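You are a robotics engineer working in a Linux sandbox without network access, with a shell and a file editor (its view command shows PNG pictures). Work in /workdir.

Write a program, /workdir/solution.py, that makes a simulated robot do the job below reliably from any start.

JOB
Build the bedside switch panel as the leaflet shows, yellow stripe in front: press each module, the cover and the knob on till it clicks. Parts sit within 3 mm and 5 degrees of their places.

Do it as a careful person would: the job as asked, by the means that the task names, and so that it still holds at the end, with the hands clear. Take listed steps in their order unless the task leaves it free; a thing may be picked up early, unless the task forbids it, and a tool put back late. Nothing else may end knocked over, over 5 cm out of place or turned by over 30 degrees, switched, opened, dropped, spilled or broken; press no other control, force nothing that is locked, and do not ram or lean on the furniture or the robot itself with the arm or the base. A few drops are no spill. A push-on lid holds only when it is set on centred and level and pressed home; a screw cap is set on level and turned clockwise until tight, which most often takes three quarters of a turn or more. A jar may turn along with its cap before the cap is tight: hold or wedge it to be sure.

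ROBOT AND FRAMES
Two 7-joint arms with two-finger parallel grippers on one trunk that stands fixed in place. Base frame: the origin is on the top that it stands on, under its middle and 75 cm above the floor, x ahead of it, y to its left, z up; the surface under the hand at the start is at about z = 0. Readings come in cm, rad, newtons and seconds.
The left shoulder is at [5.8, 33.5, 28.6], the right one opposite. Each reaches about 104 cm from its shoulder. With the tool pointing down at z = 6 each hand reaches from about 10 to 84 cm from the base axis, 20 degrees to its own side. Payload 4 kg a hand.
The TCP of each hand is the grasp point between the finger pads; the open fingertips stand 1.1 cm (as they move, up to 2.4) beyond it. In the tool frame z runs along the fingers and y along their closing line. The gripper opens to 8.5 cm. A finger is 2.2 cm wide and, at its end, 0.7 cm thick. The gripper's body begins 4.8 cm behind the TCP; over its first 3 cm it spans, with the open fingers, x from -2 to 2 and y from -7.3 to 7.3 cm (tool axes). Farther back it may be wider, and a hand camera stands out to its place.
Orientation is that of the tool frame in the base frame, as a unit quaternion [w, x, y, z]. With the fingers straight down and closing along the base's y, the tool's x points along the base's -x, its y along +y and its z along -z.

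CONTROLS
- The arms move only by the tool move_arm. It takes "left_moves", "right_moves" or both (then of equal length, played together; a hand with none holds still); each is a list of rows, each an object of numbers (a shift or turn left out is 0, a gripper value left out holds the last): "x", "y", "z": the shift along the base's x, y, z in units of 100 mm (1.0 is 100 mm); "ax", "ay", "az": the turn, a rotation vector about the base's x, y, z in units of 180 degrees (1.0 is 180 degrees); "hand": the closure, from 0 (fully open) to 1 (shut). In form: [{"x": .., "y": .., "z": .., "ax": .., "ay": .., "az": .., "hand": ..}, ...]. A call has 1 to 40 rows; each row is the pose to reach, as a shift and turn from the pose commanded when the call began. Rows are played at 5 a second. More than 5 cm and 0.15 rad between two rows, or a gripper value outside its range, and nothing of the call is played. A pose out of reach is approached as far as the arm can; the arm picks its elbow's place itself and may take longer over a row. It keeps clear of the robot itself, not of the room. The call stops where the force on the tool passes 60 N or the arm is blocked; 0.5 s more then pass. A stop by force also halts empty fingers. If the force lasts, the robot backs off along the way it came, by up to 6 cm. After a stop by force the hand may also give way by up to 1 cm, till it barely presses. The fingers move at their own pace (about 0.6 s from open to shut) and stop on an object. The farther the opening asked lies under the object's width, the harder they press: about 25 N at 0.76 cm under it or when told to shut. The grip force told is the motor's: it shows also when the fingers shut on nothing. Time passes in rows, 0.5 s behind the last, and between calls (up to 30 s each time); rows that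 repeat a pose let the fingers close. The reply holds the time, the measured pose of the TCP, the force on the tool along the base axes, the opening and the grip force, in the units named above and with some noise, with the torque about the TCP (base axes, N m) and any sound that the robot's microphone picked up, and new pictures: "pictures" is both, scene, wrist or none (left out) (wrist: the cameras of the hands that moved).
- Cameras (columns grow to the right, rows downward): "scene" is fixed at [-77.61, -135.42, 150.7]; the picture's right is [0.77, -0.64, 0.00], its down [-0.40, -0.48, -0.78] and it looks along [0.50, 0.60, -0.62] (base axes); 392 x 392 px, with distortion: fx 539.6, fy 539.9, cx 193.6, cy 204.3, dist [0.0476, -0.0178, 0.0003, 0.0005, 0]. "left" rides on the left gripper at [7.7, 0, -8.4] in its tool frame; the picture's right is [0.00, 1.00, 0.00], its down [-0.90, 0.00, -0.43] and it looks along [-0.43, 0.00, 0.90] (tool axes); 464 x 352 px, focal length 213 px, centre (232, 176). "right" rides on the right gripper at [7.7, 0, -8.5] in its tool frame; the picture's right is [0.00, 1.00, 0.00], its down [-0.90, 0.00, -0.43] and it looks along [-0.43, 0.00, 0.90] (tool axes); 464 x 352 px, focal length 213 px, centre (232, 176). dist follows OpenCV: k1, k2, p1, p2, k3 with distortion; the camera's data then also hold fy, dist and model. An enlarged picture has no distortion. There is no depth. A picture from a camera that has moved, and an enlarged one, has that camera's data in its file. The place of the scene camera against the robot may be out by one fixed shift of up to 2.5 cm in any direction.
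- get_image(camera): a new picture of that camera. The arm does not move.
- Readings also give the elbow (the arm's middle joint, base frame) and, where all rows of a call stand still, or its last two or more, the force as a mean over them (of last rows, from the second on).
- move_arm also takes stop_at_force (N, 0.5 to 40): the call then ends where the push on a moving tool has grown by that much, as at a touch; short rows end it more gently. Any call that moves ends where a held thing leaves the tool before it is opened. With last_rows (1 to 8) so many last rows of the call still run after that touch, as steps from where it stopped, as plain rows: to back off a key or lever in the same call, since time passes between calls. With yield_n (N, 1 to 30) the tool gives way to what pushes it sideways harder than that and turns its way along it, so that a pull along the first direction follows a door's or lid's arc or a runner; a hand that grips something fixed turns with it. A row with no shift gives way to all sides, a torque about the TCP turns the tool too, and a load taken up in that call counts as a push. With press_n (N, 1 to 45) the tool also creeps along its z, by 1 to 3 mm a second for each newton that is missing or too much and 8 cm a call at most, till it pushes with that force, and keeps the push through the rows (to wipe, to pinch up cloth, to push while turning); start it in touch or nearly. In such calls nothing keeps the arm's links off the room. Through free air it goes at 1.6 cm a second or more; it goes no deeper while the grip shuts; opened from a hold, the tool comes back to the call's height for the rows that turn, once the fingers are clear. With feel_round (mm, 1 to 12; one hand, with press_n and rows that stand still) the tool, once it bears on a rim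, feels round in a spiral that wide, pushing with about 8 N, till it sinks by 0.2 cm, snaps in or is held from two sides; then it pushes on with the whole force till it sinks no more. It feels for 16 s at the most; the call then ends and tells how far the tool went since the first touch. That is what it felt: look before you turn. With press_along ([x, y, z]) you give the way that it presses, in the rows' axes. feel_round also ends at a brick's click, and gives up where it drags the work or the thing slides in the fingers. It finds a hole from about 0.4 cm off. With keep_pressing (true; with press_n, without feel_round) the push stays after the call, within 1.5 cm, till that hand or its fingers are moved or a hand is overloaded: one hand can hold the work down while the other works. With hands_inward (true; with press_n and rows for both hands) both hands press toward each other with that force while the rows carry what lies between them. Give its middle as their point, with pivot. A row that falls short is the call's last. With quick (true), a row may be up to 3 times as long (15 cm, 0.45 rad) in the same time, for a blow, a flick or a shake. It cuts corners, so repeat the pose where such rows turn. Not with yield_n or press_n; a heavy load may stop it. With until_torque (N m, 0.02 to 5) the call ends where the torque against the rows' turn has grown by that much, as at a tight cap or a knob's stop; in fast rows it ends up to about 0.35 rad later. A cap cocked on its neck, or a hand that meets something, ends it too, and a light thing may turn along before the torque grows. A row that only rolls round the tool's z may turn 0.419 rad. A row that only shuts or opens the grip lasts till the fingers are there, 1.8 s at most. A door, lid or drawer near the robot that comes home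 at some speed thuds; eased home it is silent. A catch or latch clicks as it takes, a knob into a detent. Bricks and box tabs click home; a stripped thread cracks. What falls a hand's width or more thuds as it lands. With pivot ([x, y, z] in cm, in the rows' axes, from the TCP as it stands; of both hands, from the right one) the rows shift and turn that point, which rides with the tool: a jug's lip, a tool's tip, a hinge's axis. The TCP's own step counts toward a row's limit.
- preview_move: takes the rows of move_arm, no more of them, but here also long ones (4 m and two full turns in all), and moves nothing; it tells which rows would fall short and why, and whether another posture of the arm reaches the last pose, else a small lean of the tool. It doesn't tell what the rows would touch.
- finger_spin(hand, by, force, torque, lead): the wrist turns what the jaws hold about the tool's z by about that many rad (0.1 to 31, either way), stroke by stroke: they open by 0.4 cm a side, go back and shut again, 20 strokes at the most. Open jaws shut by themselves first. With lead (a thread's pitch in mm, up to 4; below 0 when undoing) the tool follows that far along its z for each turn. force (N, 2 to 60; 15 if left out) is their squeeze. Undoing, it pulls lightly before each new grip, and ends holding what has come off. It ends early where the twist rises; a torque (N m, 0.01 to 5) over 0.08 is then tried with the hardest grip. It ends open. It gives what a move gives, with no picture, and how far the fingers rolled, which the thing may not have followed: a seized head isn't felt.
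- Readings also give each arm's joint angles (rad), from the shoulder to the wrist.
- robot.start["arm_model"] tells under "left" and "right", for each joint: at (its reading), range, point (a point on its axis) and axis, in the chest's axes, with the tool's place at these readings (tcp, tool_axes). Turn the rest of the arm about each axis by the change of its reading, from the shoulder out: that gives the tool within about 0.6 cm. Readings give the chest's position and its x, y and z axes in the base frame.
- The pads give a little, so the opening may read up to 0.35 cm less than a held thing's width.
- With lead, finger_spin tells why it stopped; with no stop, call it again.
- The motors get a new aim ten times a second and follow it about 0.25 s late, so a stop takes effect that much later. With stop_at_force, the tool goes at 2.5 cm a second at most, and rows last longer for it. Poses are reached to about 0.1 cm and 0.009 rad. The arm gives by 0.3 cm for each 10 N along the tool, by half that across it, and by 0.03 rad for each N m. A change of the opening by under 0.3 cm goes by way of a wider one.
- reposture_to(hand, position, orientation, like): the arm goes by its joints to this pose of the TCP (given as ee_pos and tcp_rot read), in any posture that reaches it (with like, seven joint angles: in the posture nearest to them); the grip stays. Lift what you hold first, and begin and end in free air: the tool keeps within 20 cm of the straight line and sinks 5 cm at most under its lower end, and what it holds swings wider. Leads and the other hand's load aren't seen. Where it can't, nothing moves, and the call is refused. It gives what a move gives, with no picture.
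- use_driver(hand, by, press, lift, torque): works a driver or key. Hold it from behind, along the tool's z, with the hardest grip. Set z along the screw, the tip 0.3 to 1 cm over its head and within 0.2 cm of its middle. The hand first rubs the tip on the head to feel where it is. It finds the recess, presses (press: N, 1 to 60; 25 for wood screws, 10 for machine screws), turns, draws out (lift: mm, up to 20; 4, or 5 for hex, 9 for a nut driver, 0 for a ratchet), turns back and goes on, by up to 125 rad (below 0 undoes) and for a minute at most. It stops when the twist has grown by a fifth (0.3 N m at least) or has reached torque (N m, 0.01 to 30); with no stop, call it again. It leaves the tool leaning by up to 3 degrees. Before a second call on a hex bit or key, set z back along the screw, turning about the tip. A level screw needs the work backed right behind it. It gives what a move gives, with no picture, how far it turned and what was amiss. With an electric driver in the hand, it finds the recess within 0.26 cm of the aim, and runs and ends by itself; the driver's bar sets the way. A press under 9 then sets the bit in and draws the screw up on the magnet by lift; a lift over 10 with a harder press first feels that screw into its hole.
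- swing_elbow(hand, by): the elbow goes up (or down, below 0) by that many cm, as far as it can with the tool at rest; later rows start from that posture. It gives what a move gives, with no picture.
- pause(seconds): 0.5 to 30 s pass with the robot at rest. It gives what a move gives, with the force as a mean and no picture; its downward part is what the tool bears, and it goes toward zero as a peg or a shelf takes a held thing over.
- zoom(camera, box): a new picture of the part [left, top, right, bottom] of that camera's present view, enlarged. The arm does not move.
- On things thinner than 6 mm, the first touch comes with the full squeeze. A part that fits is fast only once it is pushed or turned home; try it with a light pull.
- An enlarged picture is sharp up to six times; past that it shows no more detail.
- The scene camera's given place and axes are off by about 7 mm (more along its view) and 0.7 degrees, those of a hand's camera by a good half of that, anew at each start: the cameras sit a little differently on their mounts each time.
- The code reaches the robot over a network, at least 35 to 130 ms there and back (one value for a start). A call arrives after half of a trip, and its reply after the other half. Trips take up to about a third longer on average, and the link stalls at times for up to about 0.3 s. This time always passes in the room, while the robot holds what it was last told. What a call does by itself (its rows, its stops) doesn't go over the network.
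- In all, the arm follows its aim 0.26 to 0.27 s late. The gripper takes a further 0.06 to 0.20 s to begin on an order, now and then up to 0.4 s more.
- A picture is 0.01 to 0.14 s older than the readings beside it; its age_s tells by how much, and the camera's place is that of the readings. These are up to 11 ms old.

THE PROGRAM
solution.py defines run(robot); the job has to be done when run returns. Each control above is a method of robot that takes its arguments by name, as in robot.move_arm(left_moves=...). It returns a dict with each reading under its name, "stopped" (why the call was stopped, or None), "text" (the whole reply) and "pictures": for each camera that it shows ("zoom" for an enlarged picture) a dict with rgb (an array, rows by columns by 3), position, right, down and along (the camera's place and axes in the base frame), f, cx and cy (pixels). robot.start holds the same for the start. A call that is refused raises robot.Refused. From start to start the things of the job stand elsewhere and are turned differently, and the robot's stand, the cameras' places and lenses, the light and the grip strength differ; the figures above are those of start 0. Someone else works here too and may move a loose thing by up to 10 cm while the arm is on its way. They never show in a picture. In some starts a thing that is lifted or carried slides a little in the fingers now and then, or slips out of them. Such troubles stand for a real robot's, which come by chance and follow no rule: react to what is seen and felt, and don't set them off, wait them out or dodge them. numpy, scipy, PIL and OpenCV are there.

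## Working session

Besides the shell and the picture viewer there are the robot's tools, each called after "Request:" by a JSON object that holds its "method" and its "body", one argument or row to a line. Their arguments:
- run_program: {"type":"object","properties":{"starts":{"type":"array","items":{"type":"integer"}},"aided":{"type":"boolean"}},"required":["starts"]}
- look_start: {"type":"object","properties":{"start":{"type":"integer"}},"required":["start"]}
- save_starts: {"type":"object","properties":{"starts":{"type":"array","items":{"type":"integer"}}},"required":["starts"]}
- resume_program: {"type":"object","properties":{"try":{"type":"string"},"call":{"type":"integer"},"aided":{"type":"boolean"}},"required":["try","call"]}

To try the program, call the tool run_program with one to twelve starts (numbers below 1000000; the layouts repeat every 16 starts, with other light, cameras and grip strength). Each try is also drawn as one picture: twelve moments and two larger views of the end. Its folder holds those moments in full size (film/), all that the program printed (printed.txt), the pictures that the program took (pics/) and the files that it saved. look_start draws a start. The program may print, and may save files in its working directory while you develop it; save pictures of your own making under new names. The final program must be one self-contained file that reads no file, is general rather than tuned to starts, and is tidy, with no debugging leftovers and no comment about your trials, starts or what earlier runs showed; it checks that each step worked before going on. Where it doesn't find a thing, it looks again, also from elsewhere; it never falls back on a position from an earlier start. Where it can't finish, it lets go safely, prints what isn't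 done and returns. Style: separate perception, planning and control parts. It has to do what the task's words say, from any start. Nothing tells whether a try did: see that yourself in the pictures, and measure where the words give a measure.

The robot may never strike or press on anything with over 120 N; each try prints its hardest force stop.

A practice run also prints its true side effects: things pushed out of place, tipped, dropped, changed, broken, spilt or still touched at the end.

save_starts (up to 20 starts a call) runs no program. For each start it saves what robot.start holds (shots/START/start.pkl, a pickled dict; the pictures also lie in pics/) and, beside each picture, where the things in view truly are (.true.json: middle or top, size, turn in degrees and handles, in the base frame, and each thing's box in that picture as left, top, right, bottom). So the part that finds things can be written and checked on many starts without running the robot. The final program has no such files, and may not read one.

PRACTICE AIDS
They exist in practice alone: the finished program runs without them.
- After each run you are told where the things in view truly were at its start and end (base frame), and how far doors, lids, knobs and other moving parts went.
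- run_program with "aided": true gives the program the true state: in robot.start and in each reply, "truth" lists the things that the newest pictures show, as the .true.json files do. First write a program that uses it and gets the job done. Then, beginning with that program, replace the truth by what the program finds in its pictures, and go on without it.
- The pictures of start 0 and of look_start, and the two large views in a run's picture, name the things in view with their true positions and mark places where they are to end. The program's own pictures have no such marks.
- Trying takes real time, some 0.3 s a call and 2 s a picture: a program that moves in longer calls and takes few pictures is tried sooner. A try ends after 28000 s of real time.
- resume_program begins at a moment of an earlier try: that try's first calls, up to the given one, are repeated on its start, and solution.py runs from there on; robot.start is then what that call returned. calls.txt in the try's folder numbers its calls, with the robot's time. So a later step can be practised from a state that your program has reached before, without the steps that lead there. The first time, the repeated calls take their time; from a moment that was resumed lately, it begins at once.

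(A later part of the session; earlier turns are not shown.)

```bash
cd /workdir; cat src/10_geometry.py src/20_kit.py
```

```text
"""Builds the bedside switch panel as its leaflet shows, with the yellow stripe in front.

Lengths are in cm, forces in N, and poses are 4 x 4 matrices in the robot's base frame.
The parts of this file: geometry, the kit, perception, planning, control, the job.
"""
import contextlib
import functools
import itertools
import math
from dataclasses import dataclass, replace

import cv2
import numpy as np
from numpy.linalg import inv, norm
from scipy.spatial.transform import Rotation

# ======================================================================================
# Geometry
# ======================================================================================

X, Y, Z = np.eye(3)


def pose(position=(0, 0, 0), axes=np.eye(3)):
    T = np.eye(4)
    T[:3, :3], T[:3, 3] = axes, position
    return T


def shift(x=0.0, y=0.0, z=0.0):
    return pose((x, y, z))


def twist(motion):
    """The pose of a shift (first three numbers) and a rotation vector (last three)."""
    return pose(motion[:3], cv2.Rodrigues(np.array(motion[3:], float))[0])


def turn(axis, degrees):
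    return twist(np.r_[0, 0, 0, axis * math.radians(degrees)])


def apply(T, points):
    return np.asarray(points, float) @ T[:3, :3].T + T[:3, 3]


def rotation_between(A, B):
    return Rotation.from_matrix(B[:3, :3] @ A[:3, :3].T).as_rotvec()


def distance(A, B):
    return norm(A[:3, 3] - B[:3, 3])


def angle(A, B):
    return math.degrees(math.acos(np.clip(((A[:3, :3] * B[:3, :3]).sum() - 1) / 2, -1, 1)))


def heading(T):
    return math.degrees(math.atan2(T[1, 0], T[0, 0]))


def tilt(T):
    return math.degrees(math.acos(max(-1.0, min(T[2, 2], 1.0))))


def wrap(degrees):
    return (degrees + 180) % 360 - 180


def line(A, B, step=3.0):
    """Poses from A (left out) straight to B, in steps that the arm can follow."""
    spin, way = rotation_between(A, B), B[:3, 3] - A[:3, 3]
    count = max(1, math.ceil(max(norm(way) / step, norm(spin) / 0.12)))
    return [pose(A[:3, 3] + s * way, Rotation.from_rotvec(s * spin).as_matrix() @ A[:3, :3])
            for s in np.arange(1, count + 1) / count]


def box(centre, size, rounding=0.0):
    """A solid: its centre, its half sizes and a skin of that radius round it."""
    return np.r_[centre, np.array(size) / 2, rounding]


def box_corners(solids):
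    signs = np.array(list(itertools.product((-1, 1), repeat=3)))
    return (solids[:, None, :3] + signs * solids[:, None, 3:6]).reshape(-1, 3)


def box_distance(points, solids):
    """Distance of each point from the nearest solid, below zero inside it."""
    x, y, z = abs(points.T[:, :, None] - solids.T[:3, None]) - solids.T[3:6, None]
    outside = np.sqrt(np.maximum(x, 0) ** 2 + np.maximum(y, 0) ** 2 + np.maximum(z, 0) ** 2)
    return (outside + np.minimum(np.maximum(np.maximum(x, y), z), 0) - solids[:, 6]).min(1)


def behind(eye, points, solids):
    """Tells for each point whether a solid hides it from the eye."""
    ray = (points - eye)[:, None]
    ray = np.where(abs(ray) < 1e-9, 1e-9, ray)
    half = solids[:, 3:6] - 0.02
    low, high = (solids[:, :3] - half - eye) / ray, (solids[:, :3] + half - eye) / ray
    enter, leave = np.minimum(low, high).max(2), np.maximum(low, high).min(2)
    return ((enter < leave) & (enter < 1) & (leave > 0)).any(1)


DOWN = turn(Y, 180)


# ======================================================================================
# The kit, the leaflet's steps and the gripper
# ======================================================================================
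# A part's own axes start under its middle: x runs along the row of modules from left to
# right, y away from the yellow stripe, z up.

GRID_TOP, BOX_TOP, BOARD_TOP, RAIL_TOP = 3.5, 3.05, 0.8, 1.6
PLATE_BOTTOM, PLATE_TOP, SHAFT_TOP = 2.2, 3.3, 4.3
SLOTS = (-6.75, -3.375, -1.125, 1.125, 3.375, 6.75)
RIB_SPAN = 4.77         # over the outer faces of the two ribs next to the middle one

# The step in log(red, green, blue) from the surroundings into a marking.
PLAIN = (0.0, 0.0, 0.0)
DARK = (-1.0, -1.0, -1.0)
BRIGHT = (0.7, 0.7, 0.7)
AMBER = (-0.08, -0.38, -1.2)
WHITE_ON_RED = (0.15, 1.3, 1.4)


class Shape:
    """The edges that a camera sees of a part, and the solids that the part fills.

    Each edge point has a direction, the normals of the two faces that meet there, the way out of
    the part or marking, the colour step expected there, the marking's depth and the edge's radius.
    """

    def __init__(self, spacing, is_round=False):
        self.spacing, self.is_round = spacing, is_round
        self.edges = np.zeros((0, 20))
        self.solids = np.zeros((0, 7))

    points = property(lambda self: self.edges[:, 0:3])
    along = property(lambda self: self.edges[:, 3:6])
    faces = property(lambda self: (self.edges[:, 6:9], self.edges[:, 9:12]))
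    out = property(lambda self: self.edges[:, 12:15])
    ink = property(lambda self: self.edges[:, 15:18])
    depth = property(lambda self: self.edges[:, 18:19])
    radius = property(lambda self: self.edges[:, 19:20])
    marked = property(lambda self: self.depth[:, 0] > 0)
    corners = property(lambda self: box_corners(self.solids))

    def solid(self, centre, size):
        self.solids = np.vstack([self.solids, box(centre, size)])

    def edge(self, points, along, face_a, face_b, out, ink, depth=0.0, radius=0.0):
        rows = [np.r_[point, along, face_a, face_b, out, ink, depth, radius] for point in points]
        self.edges = np.vstack([self.edges] + rows)

    def straight(self, middle, along, length, *sides):
        spots = np.linspace(-length / 2, length / 2, max(2, round(length / self.spacing) + 1))
        self.edge(middle + spots[:, None] * along, along, *sides)

    def block(self, centre, size, ink=PLAIN, corner=0.25, radius=0.0, hole=False, levels=(-1, 1), posts=False):
        """The level edges of a block or of a hole through one, and its upright ones."""
        centre, half = np.array(centre, float), np.array(size) / 2
        for (along, across), side, level in itertools.product(((X, Y), (Y, X)), (-1, 1), levels):
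            wall = (-side if hole else side) * across
            self.straight(centre + half * (side * across + level * Z), along,
                          2 * (half @ along - corner), wall, level * Z, wall + level * Z, ink, 0.0, radius)
        for a, b in itertools.product((-X, X), (-Y, Y)) if posts else ():
            self.straight(centre + half * (a + b), Z, 2 * (half[2] - corner), a, b, a + b, ink, 0.0, radius)

    def patch(self, centre, size, ink):
        half = np.r_[size, 0] / 2
        for (along, across), side in itertools.product(((X, Y), (Y, X)), (-1, 1)):
            self.straight(centre + half * side * across, along, 2 * (half @ along - 0.12),
                          Z, -Z, side * across, ink, 0.22)

    def dot(self, centre, radius, ink):
        for out in ring(8):
            self.edge([centre + radius * out], np.cross(Z, out), Z, -Z, out, ink, min(radius, 0.22))

    def rim(self, height, radius, level):
        for out in ring(36):
            self.edge([height * Z + radius * out], np.cross(Z, out), out, level * Z, out + level * Z, PLAIN)

    def showing(self, T, eye):
        """Indices of the edge points that the eye sees of the shape at T, and how clear each should be.

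        The light comes from above. So the outline of a face that looks upward is clear, and so is
        its crease with a side, unless both are dark; any other outline is often lost in shadow.
        """
        eye = apply(inv(T), eye)
        first, second = (((eye - self.points) * normal).sum(1) > 0 for normal in self.faces)
        first_lit, second_lit = (np.maximum(normal @ T[2, :3], 0) for normal in self.faces)
        crease = first & second & (abs(first_lit - second_lit) > 0.5) & (self.ink[:, 0] >= 0)
        chosen = np.flatnonzero((first != second) | crease)
        chosen = chosen[~behind(eye, self.points[chosen], self.solids)]
        lit = np.maximum(first * first_lit, second * second_lit) > 0.5
        return chosen, np.select([crease, lit], [0.6, 1.0], 0.3)[chosen]

    def facing(self, chosen, eye):
        """Tells for the chosen points whether the eye looks at the top or bottom there steeply enough to read it."""
        sight = eye - self.points[chosen]
        return abs(sight[:, 2]) > 0.4 * norm(sight, axis=1)

    def contour(self, chosen, eye):
        """The chosen edge points where the eye sees them: on a rounded edge that is further in."""
        points, (first, second) = self.points[chosen], (normal[chosen] for normal in self.faces)
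        sight = eye - points
        shares = [abs((sight * normal).sum(1, keepdims=True)) for normal in (second, first)]
        crease = (sight * first).sum(1, keepdims=True) * (sight * second).sum(1, keepdims=True) > 0
        outward = np.where(crease, first + second, shares[0] * first + shares[1] * second)
        return points + self.radius[chosen] * (outward / (norm(outward, axis=1, keepdims=True) + 1e-9) - first - second)

    def add(self, other, T, above=0.0):
        """Takes in another shape that stands at T, square to this one, and its edges above that height."""
        edges, solids = other.edges.copy(), other.solids
        edges[:, :15] = (edges[:, :15].reshape(-1, 3) @ T[:3, :3].T).reshape(-1, 15)
        edges[:, :3] += T[:3, 3]
        solids = np.c_[apply(T, solids[:, :3]), solids[:, 3:6] @ abs(T[:3, :3]).T, solids[:, 6]]
        self.edges, self.solids = np.vstack([self.edges, edges[edges[:, 2] > above]]), np.vstack([self.solids, solids])
        return self


def ring(count):
    angles = np.arange(count) * 2 * math.pi / count
    return np.c_[np.cos(angles), np.sin(angles), np.zeros(count)]


@dataclass(eq=False)
class Kind:
    name: str
    shape: Shape
    size: tuple             # of the piece that is seen from above and gripped; its top's height
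    thickness: float = 0.0  # of that piece
    twins: tuple = (0,)     # the turns that leave the part as it is
    redness: tuple = (-0.4, 0.5)    # the range of log(red / blue) on its top
    level: float = BOARD_TOP        # the height at which it lies ready


@dataclass(eq=False)
class Thing:
    kind: Kind
    pose: np.ndarray
    score: float = 1.0      # how clearly it was seen

    @property
    def corners(self):
        return apply(self.pose, self.kind.shape.corners)

    @property
    def centre(self):
        return apply(self.pose, self.kind.size[2] / 2 * Z)

    def distance(self, points):
        return box_distance(apply(inv(self.pose), points), self.kind.shape.solids)

    def overlaps(self, other):
        """Tells whether the two cover each other, seen from above."""
        outlines = [cv2.convexHull(thing.corners[:, :2].astype(np.float32)) for thing in (self, other)]
        return cv2.intersectConvexConvex(*outlines)[0] > 0.3 * min(cv2.contourArea(outline) for outline in outlines)


def make_frame():
    shape = Shape(0.45)
    grid_middle, grid_height = (GRID_TOP + BOX_TOP) / 2, GRID_TOP - BOX_TOP
    shape.block((0, 0, BOX_TOP / 2), (24.35, 9.35, BOX_TOP), BRIGHT, 0.9, levels=(1,))
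    shape.block((0, 0, grid_middle), (21.2, 5.8, grid_height), DARK, 0.45)
    for slot in SLOTS:
        width = 4.22 if abs(slot) > 5 else 1.98
        shape.block((slot, 0, grid_middle), (width, 3.9, grid_height), DARK, 0.35, hole=True)
    shape.patch((0, -4.05, BOX_TOP), (12.0, 0.8), AMBER)
    for side in (-1, 1):
        shape.solid((0, side * 2.425, grid_middle), (21.2, 0.95, grid_height))
        shape.solid((side * 9.73, 0, grid_middle), (1.74, 5.8, grid_height))
        shape.solid((0, side * 3.55, 1.5), (24.35, 2.25, 3.0))
        shape.solid((side * 10.9, 0, 1.5), (2.55, 9.35, 3.0))
    return Kind("frame", shape, (21.2, 5.8, GRID_TOP), grid_height, level=0.0)


def make_module(name, width, **traits):
    shape = Shape(0.25)
    plate = (0, 0, (PLATE_BOTTOM + PLATE_TOP) / 2), (width, 4.48, PLATE_TOP - PLATE_BOTTOM)
    body = (0, 0, PLATE_BOTTOM / 2), (width - 0.3, 3.81, PLATE_BOTTOM)
    shape.block(*plate, radius=0.11, posts=True)
    shape.block(*body, corner=0.4, radius=0.25, levels=(-1,), posts=True)
    shape.solid(*plate)
    shape.solid(*body)
    return Kind(name, shape, (width, 4.48, PLATE_TOP), PLATE_TOP - PLATE_BOTTOM, **traits)


def make_fan():
    kind = make_module("fan module", 4.44)
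    for k in range(5):
        spot = apply(turn(Z, 190 - 50 * k), (1.8, 0, PLATE_TOP))
        kind.shape.dot(spot, 0.072 + 0.03 * k, DARK)
    kind.shape.solid((0, 0, (PLATE_TOP + SHAFT_TOP) / 2), (0.66, 0.66, SHAFT_TOP - PLATE_TOP))
    return kind


def make_switch(name, window, **colour):
    kind = make_module(name, 2.19, **colour)
    kind.shape.patch((0, -1.35, 3.39), (1.0, 0.5), window)
    kind.shape.solid((0, 0.95, 3.4), (1.8, 1.9, 0.4))
    return kind


def make_charger():
    kind = make_module("charger module", 2.19, twins=(0, 180))
    for side in (-1, 1):
        kind.shape.patch((0, side * 0.9, PLATE_TOP), (1.3, 0.6), DARK)
    return kind


def make_socket():
    kind = make_module("three pin module", 4.44)
    for x, y, radius in ((0, 1.22, 0.39), (-0.95, -0.98, 0.29), (0.95, -0.98, 0.29)):
        kind.shape.dot(np.array([x, y, PLATE_TOP]), radius, DARK)
    return kind


def make_cover():
    shape = Shape(0.45)
    (length, width, height), (inner_length, inner_width) = (21.6, 5.9, 1.0), (18.2, 4.55)
    shape.block((0, 0, height / 2), (length, width, height), corner=0.5)
    shape.block((0, 0, height / 2), (inner_length, inner_width, height), corner=0.4, hole=True)
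    for side in (-1, 1):
        shape.solid((0, side * (width + inner_width) / 4, height / 2), (length, (width - inner_width) / 2, height))
        shape.solid((side * (length + inner_length) / 4, 0, height / 2), ((length - inner_length) / 2, width, height))
    return Kind("cover", shape, (length, width, height), height, (0, 180), (0.05, 1.2), RAIL_TOP)


def make_knob():
    shape = Shape(0.25, is_round=True)
    shape.rim(1.6, 1.22, 1)
    shape.rim(0.0, 1.28, -1)
    shape.dot(np.zeros(3), 0.33, DARK)
    for out in ring(24):
        shape.straight(1.28 * out + 0.8 * Z, Z, 1.1, apply(turn(Z, -7.5), out), apply(turn(Z, 7.5), out), out, PLAIN)
    shape.solid((0, 0, 0.8), (1.7, 1.7, 1.6))
    shape.solid((0, 0, 0.8), (2.35, 0.6, 1.6))
    shape.solid((0, 0, 0.8), (0.6, 2.35, 1.6))
    return Kind("knob", shape, (2.6, 2.6, 1.6), 1.6, tuple(range(0, 360, 30)))


FRAME, COVER, KNOB = make_frame(), make_cover(), make_knob()
FAN, CHARGER, SOCKET = make_fan(), make_charger(), make_socket()
LIGHT = make_switch("light module", AMBER)
PRIVACY = make_switch("privacy module", WHITE_ON_RED, redness=(0.6, 4.0))
END_OVER_END = shift(z=KNOB.size[2]) @ turn(X, 180)


@dataclass(eq=False)
class Step:
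    kind: Kind
    home: np.ndarray        # the part's pose in the frame's axes
    entry: float            # how far above its home it meets what guides it
    gap: float = 0.0        # the opening with which the fingertips press it


MODULE_HOME = GRID_TOP - PLATE_BOTTOM
LEAFLET = [Step(kind, shift(slot, 0, MODULE_HOME), PLATE_BOTTOM, 2.0 if kind is FAN else 0.0)
           for kind, slot in zip((FAN, LIGHT, LIGHT, PRIVACY, CHARGER, SOCKET), SLOTS)]
LEAFLET += [Step(COVER, shift(0, 0, GRID_TOP), PLATE_TOP - PLATE_BOTTOM, 5.0),
            Step(KNOB, shift(SLOTS[0], 0, MODULE_HOME + PLATE_TOP), SHAFT_TOP - PLATE_TOP)]
FRONT = -90.0       # the heading of the frame's axes when its stripe faces the robot


def panel(steps):
    """The frame with the parts of these steps on it."""
    shape = Shape(FRAME.shape.spacing).add(FRAME.shape, np.eye(4))
    for step in steps:
        shape.add(step.kind.shape, step.home, GRID_TOP + 0.1)
    return replace(FRAME, shape=shape)


FULL_GAP, FINGER_WIDTH, FINGER_END = 8.5, 2.2, 0.75


def fingertip(gap):
    """How far the fingertips stand beyond the TCP; they swing on links of 5.7 cm."""
    return math.sqrt(5.7 ** 2 - (gap / 2 - 0.6) ** 2) - 3.28


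def hand_solids(gap):
    """What of the fingers and the palm may hide things from the hand's camera, in the tool's axes."""
    tip = fingertip(gap)
    fingers = [box((0, side * (gap / 2 + out), tip - back), size) for side in (-1, 1)
               for out, back, size in ((0.7, 2.0, (2.6, 1.7, 4.3)), (1.2, 6.0, (4.0, 4.4, 4.4)))]
    return np.array(fingers + [box((0, 0, -6.2), (4.2, 8.0, 3.0))])


@functools.lru_cache
def hand_balls(gap):
    """The hand, its camera and the wrist as balls (x, y, z, radius) in the tool's axes."""
    tip, half = fingertip(gap), FINGER_WIDTH / 2
    balls = [(0, 0, -8.5, 4.0)] + [(0, 0, z, 4.7) for z in (-14, -20, -26, -31)]
    for side in (-1, 1):
        balls += [(x, side * (gap / 2 + y), tip - z, 0.0) for x in np.linspace(-half, half, 5)
                  for y in (0, FINGER_END) for z in (0, 0.9, 1.8, 3.0)]
        balls += [(0, side * (gap / 2 + 1.2), tip - 5.0, 1.6), (0, side * max(4.35, 0.2 * gap + 3.3), -6.3, 2.1),
                  (7.7, side * 2.1, -9.7, 2.5)]
    return np.array(balls)
```

```bash
cd /workdir; cat src/30_perception.py
```

```text
# ======================================================================================
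# Perception
# ======================================================================================

SEARCH_AREA = np.array([(4.0, -62.0), (48.0, 62.0)])
# The likeness that is worth a closer look; and the one that settles it, in a known place and anywhere.
LIKELY, SURE, CLEAR = 0.5, 0.62, 0.72
# How far (cm, rad) a fit may move a part along and about its axes.
ON_A_LEVEL = (2, 2, 0, 0, 0, 0.5)
ANY_HEIGHT = (2, 2, 1, 0.01, 0.01, 0.5)
ANY_WAY = (1, 1, 1, 0.3, 0.3, 0.3)
SLIGHTLY = (0.1, 0.1, 0.1, 0, 0, 0)
IN_THE_PANEL = (0.05, 0.05, 0.5, 0.01, 0.01, 0.02)
FAST_IN_THE_HAND = (1, 0.1, 0, 0, 0, 0.02)
LOOSE_IN_THE_HAND = (1, 0.1, 0.5, 0.005, 0.2, 0.02)


def camera_pose(picture):
    axes = np.array([picture["right"], picture["down"], picture["along"]]).T
    return pose(picture["position"], Rotation.from_matrix(axes).as_matrix())


class View:
    """A picture from a hand's camera, with the pose and the opening of that hand."""

    def __init__(self, picture, tool, gap, correction):
        self.given, self.correction = camera_pose(picture), correction
        self.focal, self.centre = picture["f"], np.array([picture["cx"], picture["cy"]])
        self.image = cv2.GaussianBlur(picture["rgb"].astype(np.float32), (0, 0), 0.7)
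        self.tool, self.gap = tool, gap

    @property
    def camera(self):
        return self.given @ self.correction

    @property
    def eye(self):
        return self.camera[:3, 3]

    def project(self, points):
        seen = apply(inv(self.camera), points)
        return self.centre + self.focal * seen[..., :2] / np.maximum(seen[..., 2:], 0.1)

    def scale(self, point):
        """Pixels to the centimetre at the point."""
        return self.focal / max(apply(inv(self.camera), point)[2], 1.0)

    def contains(self, pixels):
        return ((pixels > 3) & (pixels < np.array(self.image.shape[1::-1]) - 3)).all(-1)

    def shows(self, thing):
        return self.contains(self.project(thing.corners)).all()

    def sample(self, pixels):
        where = (pixels - 0.5).astype(np.float32).reshape(len(pixels), -1, 2)
        colours = cv2.remap(self.image, where, None, cv2.INTER_LINEAR, borderMode=cv2.BORDER_REPLICATE)
        return colours.reshape(pixels.shape[:-1] + (3,))

    def from_above(self, height, density, area=SEARCH_AREA):
        """An area at that height redrawn as a plan: its places, their log colours and which are in good view."""
        xs, ys = (np.arange(low, high, 1 / density) for low, high in area.T)
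        places = np.dstack(np.broadcast_arrays(xs[None, :], ys[:, None], height))
        pixels = self.project(places)
        steep = self.eye[2] - height > 0.42 * norm(places - self.eye, axis=2)
        return places, np.log(self.sample(pixels) + 10), self.contains(pixels) & steep

    def unhidden(self, points, things):
        """Tells for each point whether it is in the picture, and not behind a finger or one of the things."""
        clear = self.contains(self.project(points))
        for solids, T in [(hand_solids(self.gap), self.tool)] + [(t.kind.shape.solids, t.pose) for t in things]:
            clear &= ~behind(apply(inv(T), self.eye), apply(inv(T), points), solids)
        return clear


# ---- fitting a shape to the edges in pictures ----------------------------------------

@dataclass(eq=False)
class Match:
    """Where a view shows the chosen edge points of a shape."""
    view: View
    chosen: np.ndarray
    points: np.ndarray
    worth: np.ndarray
    pixels: np.ndarray
    normal: np.ndarray
    strength: np.ndarray

    def misses(self, T):
        return ((self.view.project(apply(T, self.points)) - self.pixels) * self.normal).sum(1)


def visible_edges(view, shape, T, others):
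    chosen, worth = shape.showing(T, view.eye)
    clear = view.unhidden(apply(T, shape.points[chosen]), others)
    return chosen[clear], worth[clear]


def match_edges(view, shape, T, reach, others):
    """Looks across each visible edge, within reach (cm), for the step in colour."""
    chosen, worth = visible_edges(view, shape, T, others)
    points = shape.contour(chosen, apply(inv(T), view.eye))
    if not len(chosen):
        return Match(view, chosen, points, worth, np.zeros((0, 2)), np.zeros((0, 2)), worth)
    pixels = view.project(apply(T, points))
    along = view.project(apply(T, points + 0.01 * shape.along[chosen])) - pixels
    along /= norm(along, axis=1, keepdims=True) + 1e-12
    outward = view.project(apply(T, points + 0.01 * shape.out[chosen])) - pixels
    normal = along[:, ::-1] * (-1, 1)
    normal *= np.where((outward * normal).sum(1, keepdims=True) < 0, -1, 1)

    span = max(2, round(reach * view.scale(T[:3, 3])))
    offsets = np.arange(-span - 2, span + 3.0)
    profile = view.sample(pixels[:, None, None] + offsets[:, None, None] * normal[:, None, None]
                          + np.array([[-1.0], [0.0], [1.0]]) * along[:, None, None]).mean(2)
    steps = profile[:, :-2] - profile[:, 2:]
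    size = norm(steps, axis=2)
    ink = shape.ink[chosen]
    right_way = (steps * ink[:, None]).sum(2) >= 0.4 * size * norm(ink, axis=1, keepdims=True)
    peaks = (size[:, 1:-1] >= size[:, :-2]) & (size[:, 1:-1] > size[:, 2:]) & right_way[:, 1:-1]
    score = peaks * np.sqrt(size[:, 1:-1]) * np.exp(-0.7 * (offsets[2:-2] / span) ** 2)
    rows, best = np.arange(len(chosen)), score.argmax(1)
    before, top, after = (size[rows, best + k] for k in range(3))
    offset = offsets[2 + best] + np.clip(0.5 * (before - after) / np.minimum(before - 2 * top + after, -1e-6), -0.5, 0.5)
    strength = np.clip((top - 4) / 14, 0, 1) * (score[rows, best] > 0)
    return Match(view, chosen, points, worth, pixels + offset[:, None] * normal, normal, strength)


def align_edges(views, shape, place, slack, reach, others=()):
    """Finds the numbers, each near zero by its slack, for which place(numbers) puts the shape on its edges."""
    slack = np.array(slack, float)
    numbers, free = np.zeros(len(slack)), np.eye(len(slack))[slack > 0]
    prior = 1 / slack[slack > 0] ** 2

    def misses(trial):
        T = place(trial)
        return np.concatenate([match.misses(T) for match in matches])

    for share in (1, 0.6, 0.3, 0.15, 0.1):
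        T = place(numbers)
        matches = [match_edges(view, shape, T, share * reach, others) for view in views]
        weight = np.concatenate([match.worth * match.strength for match in matches])
        tolerance = np.concatenate([np.full(len(match.chosen), max(0.7, 0.4 * share * reach * match.view.scale(T[:3, 3])))
                                    for match in matches])
        miss = misses(numbers)
        slope = np.stack([(misses(numbers + 1e-4 * unit) - miss) / 1e-4 for unit in free], 1)
        change = np.zeros(len(free))
        for _ in range(4):
            trust = weight / (1 + ((miss + slope @ change) / tolerance) ** 2) ** 2 / tolerance ** 2
            change = -np.linalg.solve(slope.T @ (trust[:, None] * slope) + np.diag(prior),
                                      slope.T @ (trust * miss) + prior * (free @ numbers))
        numbers = numbers + change @ free
    return place(numbers)


def fit(views, shape, T, slack, reach=0.4, others=(), pivot=None):
    """The pose near T at which the shape fits the views; slack counts along the pivot's axes."""
    pivot = T if pivot is None else pivot
    rest, slack = inv(pivot) @ T, slack[:5] + (0,) if shape.is_round else slack
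    return align_edges(views, shape, lambda motion: pivot @ twist(motion) @ rest, slack, reach, others)


def markings_seen(view, shape, T, others):
    """Tells for each point of the markings that face the camera whether the view shows its step in colour."""
    chosen, _ = visible_edges(view, shape, T, others)
    chosen = chosen[shape.marked[chosen] & shape.facing(chosen, apply(inv(T), view.eye))]
    if not len(chosen):
        return np.zeros(0, bool)
    points, margin = shape.points[chosen], max(0.18, 1.5 / view.scale(T[:3, 3]))
    inside, outside = (view.sample(view.project(apply(T, points + by * shape.out[chosen])))
                       for by in (-shape.depth[chosen], margin))
    step, ink = np.log((inside + 10) / (outside + 10)), shape.ink[chosen]
    agreement = (step * ink).sum(1) / norm(ink, axis=1)
    return (agreement > 0.84 * norm(step, axis=1)) & (agreement > 0.12 * norm(ink, axis=1))


def likeness(views, shape, T, others=()):
    """From 0 to 1: the share of the edges that is there; less if one direction lacks or the markings are wrong."""
    edges, marks = [], []
    for view in views:
        match, scale = match_edges(view, shape, T, 0.08, others), view.scale(T[:3, 3])
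        hit = (abs(match.misses(T)) < max(1.0, 0.05 * scale)) & (match.strength > 0.1)
        legible = shape.facing(match.chosen, apply(inv(T), view.eye)) & (shape.depth[match.chosen, 0] * scale > 2.5)
        worth = np.where(shape.marked[match.chosen], 1.5 * legible, match.worth)
        edges.append(np.c_[hit, worth, abs(shape.along[match.chosen, :2]) > 0.7])
        marks += list(markings_seen(view, shape, T, others))
        marks += list(~markings_seen(view, shape, T @ END_OVER_END, others)) if shape.is_round else []
    hit, worth, *directions = np.vstack(edges).T
    if worth.sum() < 12:
        return 0.0
    shares = [np.average(hit, weights=worth * group) + 0.2 for group in directions if worth @ group > 6]
    shares += [np.mean(marks) + 0.2] if len(marks) > 5 else []
    return min([np.average(hit, weights=worth)] + shares)


def right_colour(views, kind, T, others=()):
    """Tells whether the faces of the part's main piece have its colour, just inside their edges."""
    shape, colours = kind.shape, []
    main = (shape.points[:, 2] > kind.size[2] - kind.thickness - 0.01) & ~shape.marked
    for view in views:
        eye = apply(inv(T), view.eye)
        for face, other_face in (shape.faces, shape.faces[::-1]):
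            probes, sight = shape.points - 0.25 * other_face, eye - shape.points
            probes = probes[main & ((sight * face).sum(1) > 0.4 * norm(sight, axis=1))]
            probes = apply(T, probes[~behind(eye, probes, shape.solids)])
            probes = probes[view.unhidden(probes, others)]
            colours += list(view.sample(view.project(probes)) + 10) if len(probes) else []
    redness = [math.log(red / blue) for red, _, blue in colours]
    return not redness or kind.redness[0] < np.median(redness) < kind.redness[1]


# ---- finding parts -------------------------------------------------------------------

class EdgeMap:
    """How strongly edges of each direction show in a view, redrawn as a plan at some height."""

    BINS = 12

    def __init__(self, view, height, density, known=()):
        self.eye, self.height, self.density = view.eye, height, density
        places, _, valid = view.from_above(height, 1)
        seen = places[valid][:, :2] if valid.any() else SEARCH_AREA
        self.origin = seen.min(0) - 1
        _, colours, valid = view.from_above(height, 3 * density, np.array([self.origin, seen.max(0) + 1]))
        colours = cv2.GaussianBlur(colours, (0, 0), 1.2)
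        gx, gy = (cv2.Sobel(colours, cv2.CV_32F, *order, scale=3 / 8) for order in ((1, 0), (0, 1)))
        even, odd, power = (field.sum(2) for field in (gx * gx - gy * gy, 2 * gx * gy, gx * gx + gy * gy))
        gain = cv2.erode(valid.astype(np.uint8), np.ones((7, 7))) / (power + 0.16 ** 2)
        doubled = 2 * math.pi * np.arange(self.BINS) / self.BINS
        maps = [np.maximum(-even * math.cos(a) - odd * math.sin(a), 0) * gain for a in doubled]
        self.maps = np.array([cv2.dilate(m * m, np.ones((3, 3)))[::3, ::3] for m in maps], np.float32)
        for thing in known:
            shape = thing.kind.shape
            self.erase(*self.trace(shape, thing.pose, visible_edges(view, shape, thing.pose, known)[0]))
        self.maps = np.array([np.maximum(m, 0.7 * cv2.dilate(m, np.ones((3, 3)))) for m in self.maps])

    def cells(self, points):
        rays = points - self.eye
        return (self.eye[:2] + rays[..., :2] * (self.height - self.eye[2]) / rays[..., 2:] - self.origin) * self.density

    def bins(self, directions):
        return np.rint(np.arctan2(directions[:, 1], directions[:, 0]) / math.pi * self.BINS).astype(int) % self.BINS

    def trace(self, shape, T, chosen):
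        cells = self.cells(apply(T, shape.points[chosen]))
        return cells, self.bins(self.cells(apply(T, shape.points[chosen] + 0.01 * shape.along[chosen])) - cells)

    def index(self, cells, bins):
        columns, rows = np.moveaxis(np.clip(np.rint(cells).astype(int), 0, np.array(self.maps.shape[:0:-1]) - 1), -1, 0)
        return bins % self.BINS, rows, columns

    def erase(self, cells, bins):
        for dx, dy, dbin in itertools.product((-1, 0, 1), (-1, 0, 1), range(-2, 3)):
            self.maps[self.index(cells + (dx, dy), bins + dbin)] *= 0.5

    def support(self, shape, T, offsets):
        """How well the shape's edges are borne out at T, shifted by each of the offsets."""
        chosen, _ = shape.showing(T, self.eye)
        cells = self.cells(apply(T, shape.points[chosen]) + offsets[:, None])
        return self.maps[self.index(cells, self.trace(shape, T, chosen)[1])].mean(1)

    def peaks(self, points, along, yaws, count):
        """The best places and yaws for a flat figure of edge points: score, place, yaw."""
        pad = math.ceil(norm(points[:, :2], axis=1).max() * self.density) + 1
        maps, (_, rows, columns) = np.pad(self.maps, ((0, 0), (pad, pad), (pad, pad))), self.maps.shape
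        scores = np.zeros((len(yaws), rows, columns), np.float32)
        for score, yaw in zip(scores, yaws):
            cells = np.rint(apply(turn(Z, yaw), points)[:, :2] * self.density).astype(int) + pad
            for (column, row), k in zip(cells, self.bins(apply(turn(Z, yaw), along))):
                score += maps[k, row:row + rows, column:column + columns]
        best = scores.max(0) / len(points)
        tops = np.argwhere((best >= cv2.dilate(best, np.ones((5, 5)))) & (best > 0.15))
        tops = sorted(tops, key=lambda top: -best[tuple(top)])[:count]
        return [(best[row, column], np.r_[self.origin + np.array([column, row]) / self.density, self.height],
                 yaws[scores[:, row, column].argmax()]) for row, column in tops]


def search_steps(kind):
    """Cells to the centimetre and the step in yaw that suit a part's size."""
    return (3, 3.0) if kind.size[0] > 10 else (6, 10.0)


def look_alikes(kind):
    """No turn, and the turns that leave the part's outline as it is, but not its markings."""
    if kind is KNOB:
        return [np.eye(4), END_OVER_END]
    return [turn(Z, yaw) for yaw in ((0, 90, 180, 270) if abs(kind.size[0] - kind.size[1]) < 0.2 else (0, 180))
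            if yaw == 0 or kind.shape.marked.any() and yaw not in kind.twins]


def clearest(things):
    """The things that overlap no clearer one, the clearest first."""
    kept = []
    for thing in sorted(things, key=lambda thing: -thing.score):
        if not any(thing.overlaps(other) for other in kept):
            kept.append(thing)
    return kept


def find_upright(view, kind, boards=(), others=()):
    """The parts of a kind that stand upright on a board or on the table, the clearest first."""
    def refit(T, reach):
        poses = [fit([view], shape, T @ alike, ANY_HEIGHT if kind is COVER else ON_A_LEVEL, reach, others)
                 for alike in look_alikes(kind)]
        return [Thing(kind, T, likeness([view], shape, T, others)) for T in poses
                if view.contains(view.project(T[:3, 3])) and right_colour([view], kind, T, others)]

    shape, top, (density, yaw_step) = kind.shape, kind.size[2], search_steps(kind)
    chosen, _ = shape.showing(np.eye(4), 1e3 * Z)
    chosen = chosen[abs(shape.points[chosen, 2] - top) < 0.5]
    edges, found = EdgeMap(view, kind.level + top, density), []
    yaws = [FRONT] if shape.is_round else FRONT + np.arange(-180 / len(kind.twins), 180 / len(kind.twins), yaw_step)
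    for _, place, yaw in edges.peaks(shape.points[chosen], shape.along[chosen], yaws, 8):
        if all(board.distance([np.r_[place[:2], BOARD_TOP / 2]])[0] > 0 for board in boards):
            ray = view.eye - place
            place = place - kind.level * ray / ray[2]
        for reach in (0.45, 0.25):
            found += refit(pose(place - top * Z) @ turn(Z, yaw), reach)
    # An unclear fit may have taken a neighbouring edge for the right one.
    for thing, offset in itertools.product(clearest(found), 0.4 * ring(4)):
        if 0.45 < thing.score < 0.85:
            found += refit(thing.pose @ pose(offset), 0.25)
    return clearest([thing for thing in found if thing.score > LIKELY])


def track_frame(views, frame, others=()):
    """The frame where it fits the views best: at its old pose, a slot or so along, or as far as it may have been moved."""
    def refit(T):
        T = fit(views, frame.kind.shape, T, ON_A_LEVEL, others=others)
        return Thing(frame.kind, T, likeness(views, frame.kind.shape, T, others))

    options = [refit(frame.pose @ shift(x)) for x in (0, -2.25, 2.25)]
    if max(option.score for option in options) < 0.75:
        options += [refit(thing.pose) for thing in find_upright(views[0], frame.kind, others=others)
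                    if distance(thing.pose, frame.pose) < 14]
    return max(options, key=lambda option: option.score + 0.03 * (option is options[0]))


def tumbles(kind):
    """Tilts of a part about 20 degrees apart; with yaws they cover the ways it can lie."""
    for degrees in range(0, {COVER: 55, KNOB: 91}.get(kind, 181), 18):
        count = 1 if kind is KNOB else max(1, round(4.4 * math.sin(math.radians(degrees))) * 2)
        for way in np.arange(count) * 180 / count:
            yield turn(X, degrees) @ turn(Z, way) @ shift(z=-kind.size[2] / 2)


def resting(kind, T, offsets, supports, play):
    """Tells for each offset from T whether the part would lie on the table or a support there, not in it or in the air."""
    points = (apply(T, kind.shape.points[::3]) + offsets[:, None]).reshape(-1, 3)
    gaps = np.min([points[:, 2]] + [thing.distance(points) for thing in supports], 0).reshape(len(offsets), -1).min(1)
    return (gaps > -0.38) & (gaps < play + kind.level - BOARD_TOP)


def guess_fallen(views, kind, known, boards, height):
    """Rough poses of parts that lie in any way at about that height, each with how well the edges bear it out."""
    shape, (density, yaw_step) = kind.shape, search_steps(kind)
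    maps = [EdgeMap(view, height, density, known) for view in views]
    for lie in tumbles(kind):
        chosen, _ = shape.showing(lie, 1e3 * Z)
        chosen = chosen[~shape.marked[chosen] & (abs(shape.along[chosen] @ lie[2, :3]) < 0.9)]
        figure = apply(lie, shape.points[chosen]), shape.along[chosen] @ lie[:3, :3].T
        for _, place, yaw in maps[0].peaks(*figure, np.arange(0, 360, yaw_step), 6):
            ray = maps[0].eye - place
            slant = np.zeros(3) if kind is COVER else np.cross(Z, ray / norm(ray))
            T = pose(place) @ twist(np.r_[0, 0, 0, slant]) @ turn(Z, yaw) @ lie
            offsets = (np.arange(-0.3, 6.5, 0.2) - apply(T, shape.points)[:, 2].min())[:, None] * ray / ray[2]
            support = np.mean([edges.support(shape, T, offsets) for edges in maps], 0)
            support *= resting(kind, T, offsets, known + boards, 0.5)
            T = pose(offsets[support.argmax()]) @ T
            if support.any() and right_colour(views, kind, T, known):
                yield support.max(), T


def measure_fallen(views, kind, T, known, boards):
    """The parts that fit the views near T and rest on something; each view may be slightly out."""
    def scores(T):
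        poses = [fit([view], shape, T, SLIGHTLY, 0.15, known) for view in views]
        return [np.mean([likeness([view], shape, own @ alike, known) for view, own in zip(views, poses)])
                for alike in look_alikes(kind)]

    shape, found = kind.shape, []
    for reach in (0.5, 0.25):
        T = fit(views, shape, T, ANY_WAY, reach, known, T @ shift(z=kind.size[2] / 2))
        if resting(kind, T, np.zeros((1, 3)), known + boards, 0.4)[0] and right_colour(views, kind, T, known):
            found += [Thing(kind, T @ alike, score) for alike, score in zip(look_alikes(kind), scores(T))]
    return found


def find_fallen(views, kind, known, boards):
    """Parts of a kind that lie in any way among the known things, from views from several places; the clearest first."""
    guesses = [guess for height in ((1.2, 3.0, 4.8) if kind is COVER else (2.5,))
               for guess in guess_fallen(views, kind, known, boards, height)]
    return clearest([thing for _, T in sorted(guesses, key=lambda guess: -guess[0])[:24]
                     for thing in measure_fallen(views, kind, T, known, boards)])


def find_boards(views):
    """The blue boards on which the parts lie ready."""
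    density, mask = 3, 0
    for view in views:
        places, colours, valid = view.from_above(BOARD_TOP, density)
        blueness = colours[..., 2] - colours[..., 0]
        mask = mask | (valid & (blueness > np.percentile(blueness[valid], 97) - 0.25)).astype(np.uint8)
    mask = cv2.morphologyEx(mask, cv2.MORPH_OPEN, np.ones((2, 2)))
    count, labels = cv2.connectedComponents(cv2.dilate(mask, np.ones((3 * density, 3 * density))))
    boards = []
    for label in range(1, count):
        points = places[(labels == label) & (mask > 0)][:, :2].astype(np.float32)
        if len(points) > 90 * density ** 2:
            (x, y), size, yaw = cv2.minAreaRect(points)
            shape = Shape(1)
            shape.solid((0, 0, BOARD_TOP / 2), (*size, BOARD_TOP))
            boards.append(Thing(Kind("board", shape, (*size, BOARD_TOP)), shift(x, y) @ turn(Z, yaw)))
    return boards


def calibrate(views, frame_pose):
    """The error of a camera's mount and the frame's pose, from views of the frame from several sides."""
    def place(numbers):
        for view in views:
            view.correction = known @ twist(numbers[:6])
        return frame_pose @ twist(numbers[6:])

    for reach in (1.2, 0.4):
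        known = views[0].correction
        frame_pose = align_edges(views, FRAME.shape, place, (0.3,) * 3 + (0.006,) * 3 + ON_A_LEVEL, reach)
    return views[0].correction, frame_pose


def measure_held(views, held):
    """The part in the fingers as it is seen: as it was held, unless it has clearly slid or tipped."""
    shape, pivot = held.kind.shape, views[0].tool @ shift(z=fingertip(views[0].gap) - 0.4)
    slides = itertools.product((0, -0.6, 0.6), (0, 0.5), (0, -14, 14, -28, 28), [LOOSE_IN_THE_HAND])
    best, best_merit = None, -math.inf
    for x, z, degrees, slack in [(0, 0, 0, FAST_IN_THE_HAND), *slides]:
        T = fit(views, shape, pivot @ shift(x, 0, z) @ turn(Y, degrees) @ inv(pivot) @ held.pose, slack, 0.3, pivot=pivot)
        seen = Thing(held.kind, T, likeness(views, shape, T))
        merit = seen.score - 0.1 * norm(seen.corners - held.corners, axis=1).max() + 0.06 * (slack is FAST_IN_THE_HAND)
        if merit > best_merit:
            best, best_merit = seen, merit
        if best_merit > 0.85:
            break
    return best


def measure_placed(views, step, frame):
    """The part of a step as it is seen in its place on the frame, at home or standing higher."""
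    poses = [fit(views, step.kind.shape, frame.pose @ shift(z=lift) @ step.home, IN_THE_PANEL, 0.25, [frame])
             for lift in np.arange(0, step.entry + 0.1, 0.45)]
    return clearest([Thing(step.kind, T, likeness(views, step.kind.shape, T, [frame])) for T in poses])[0]
```

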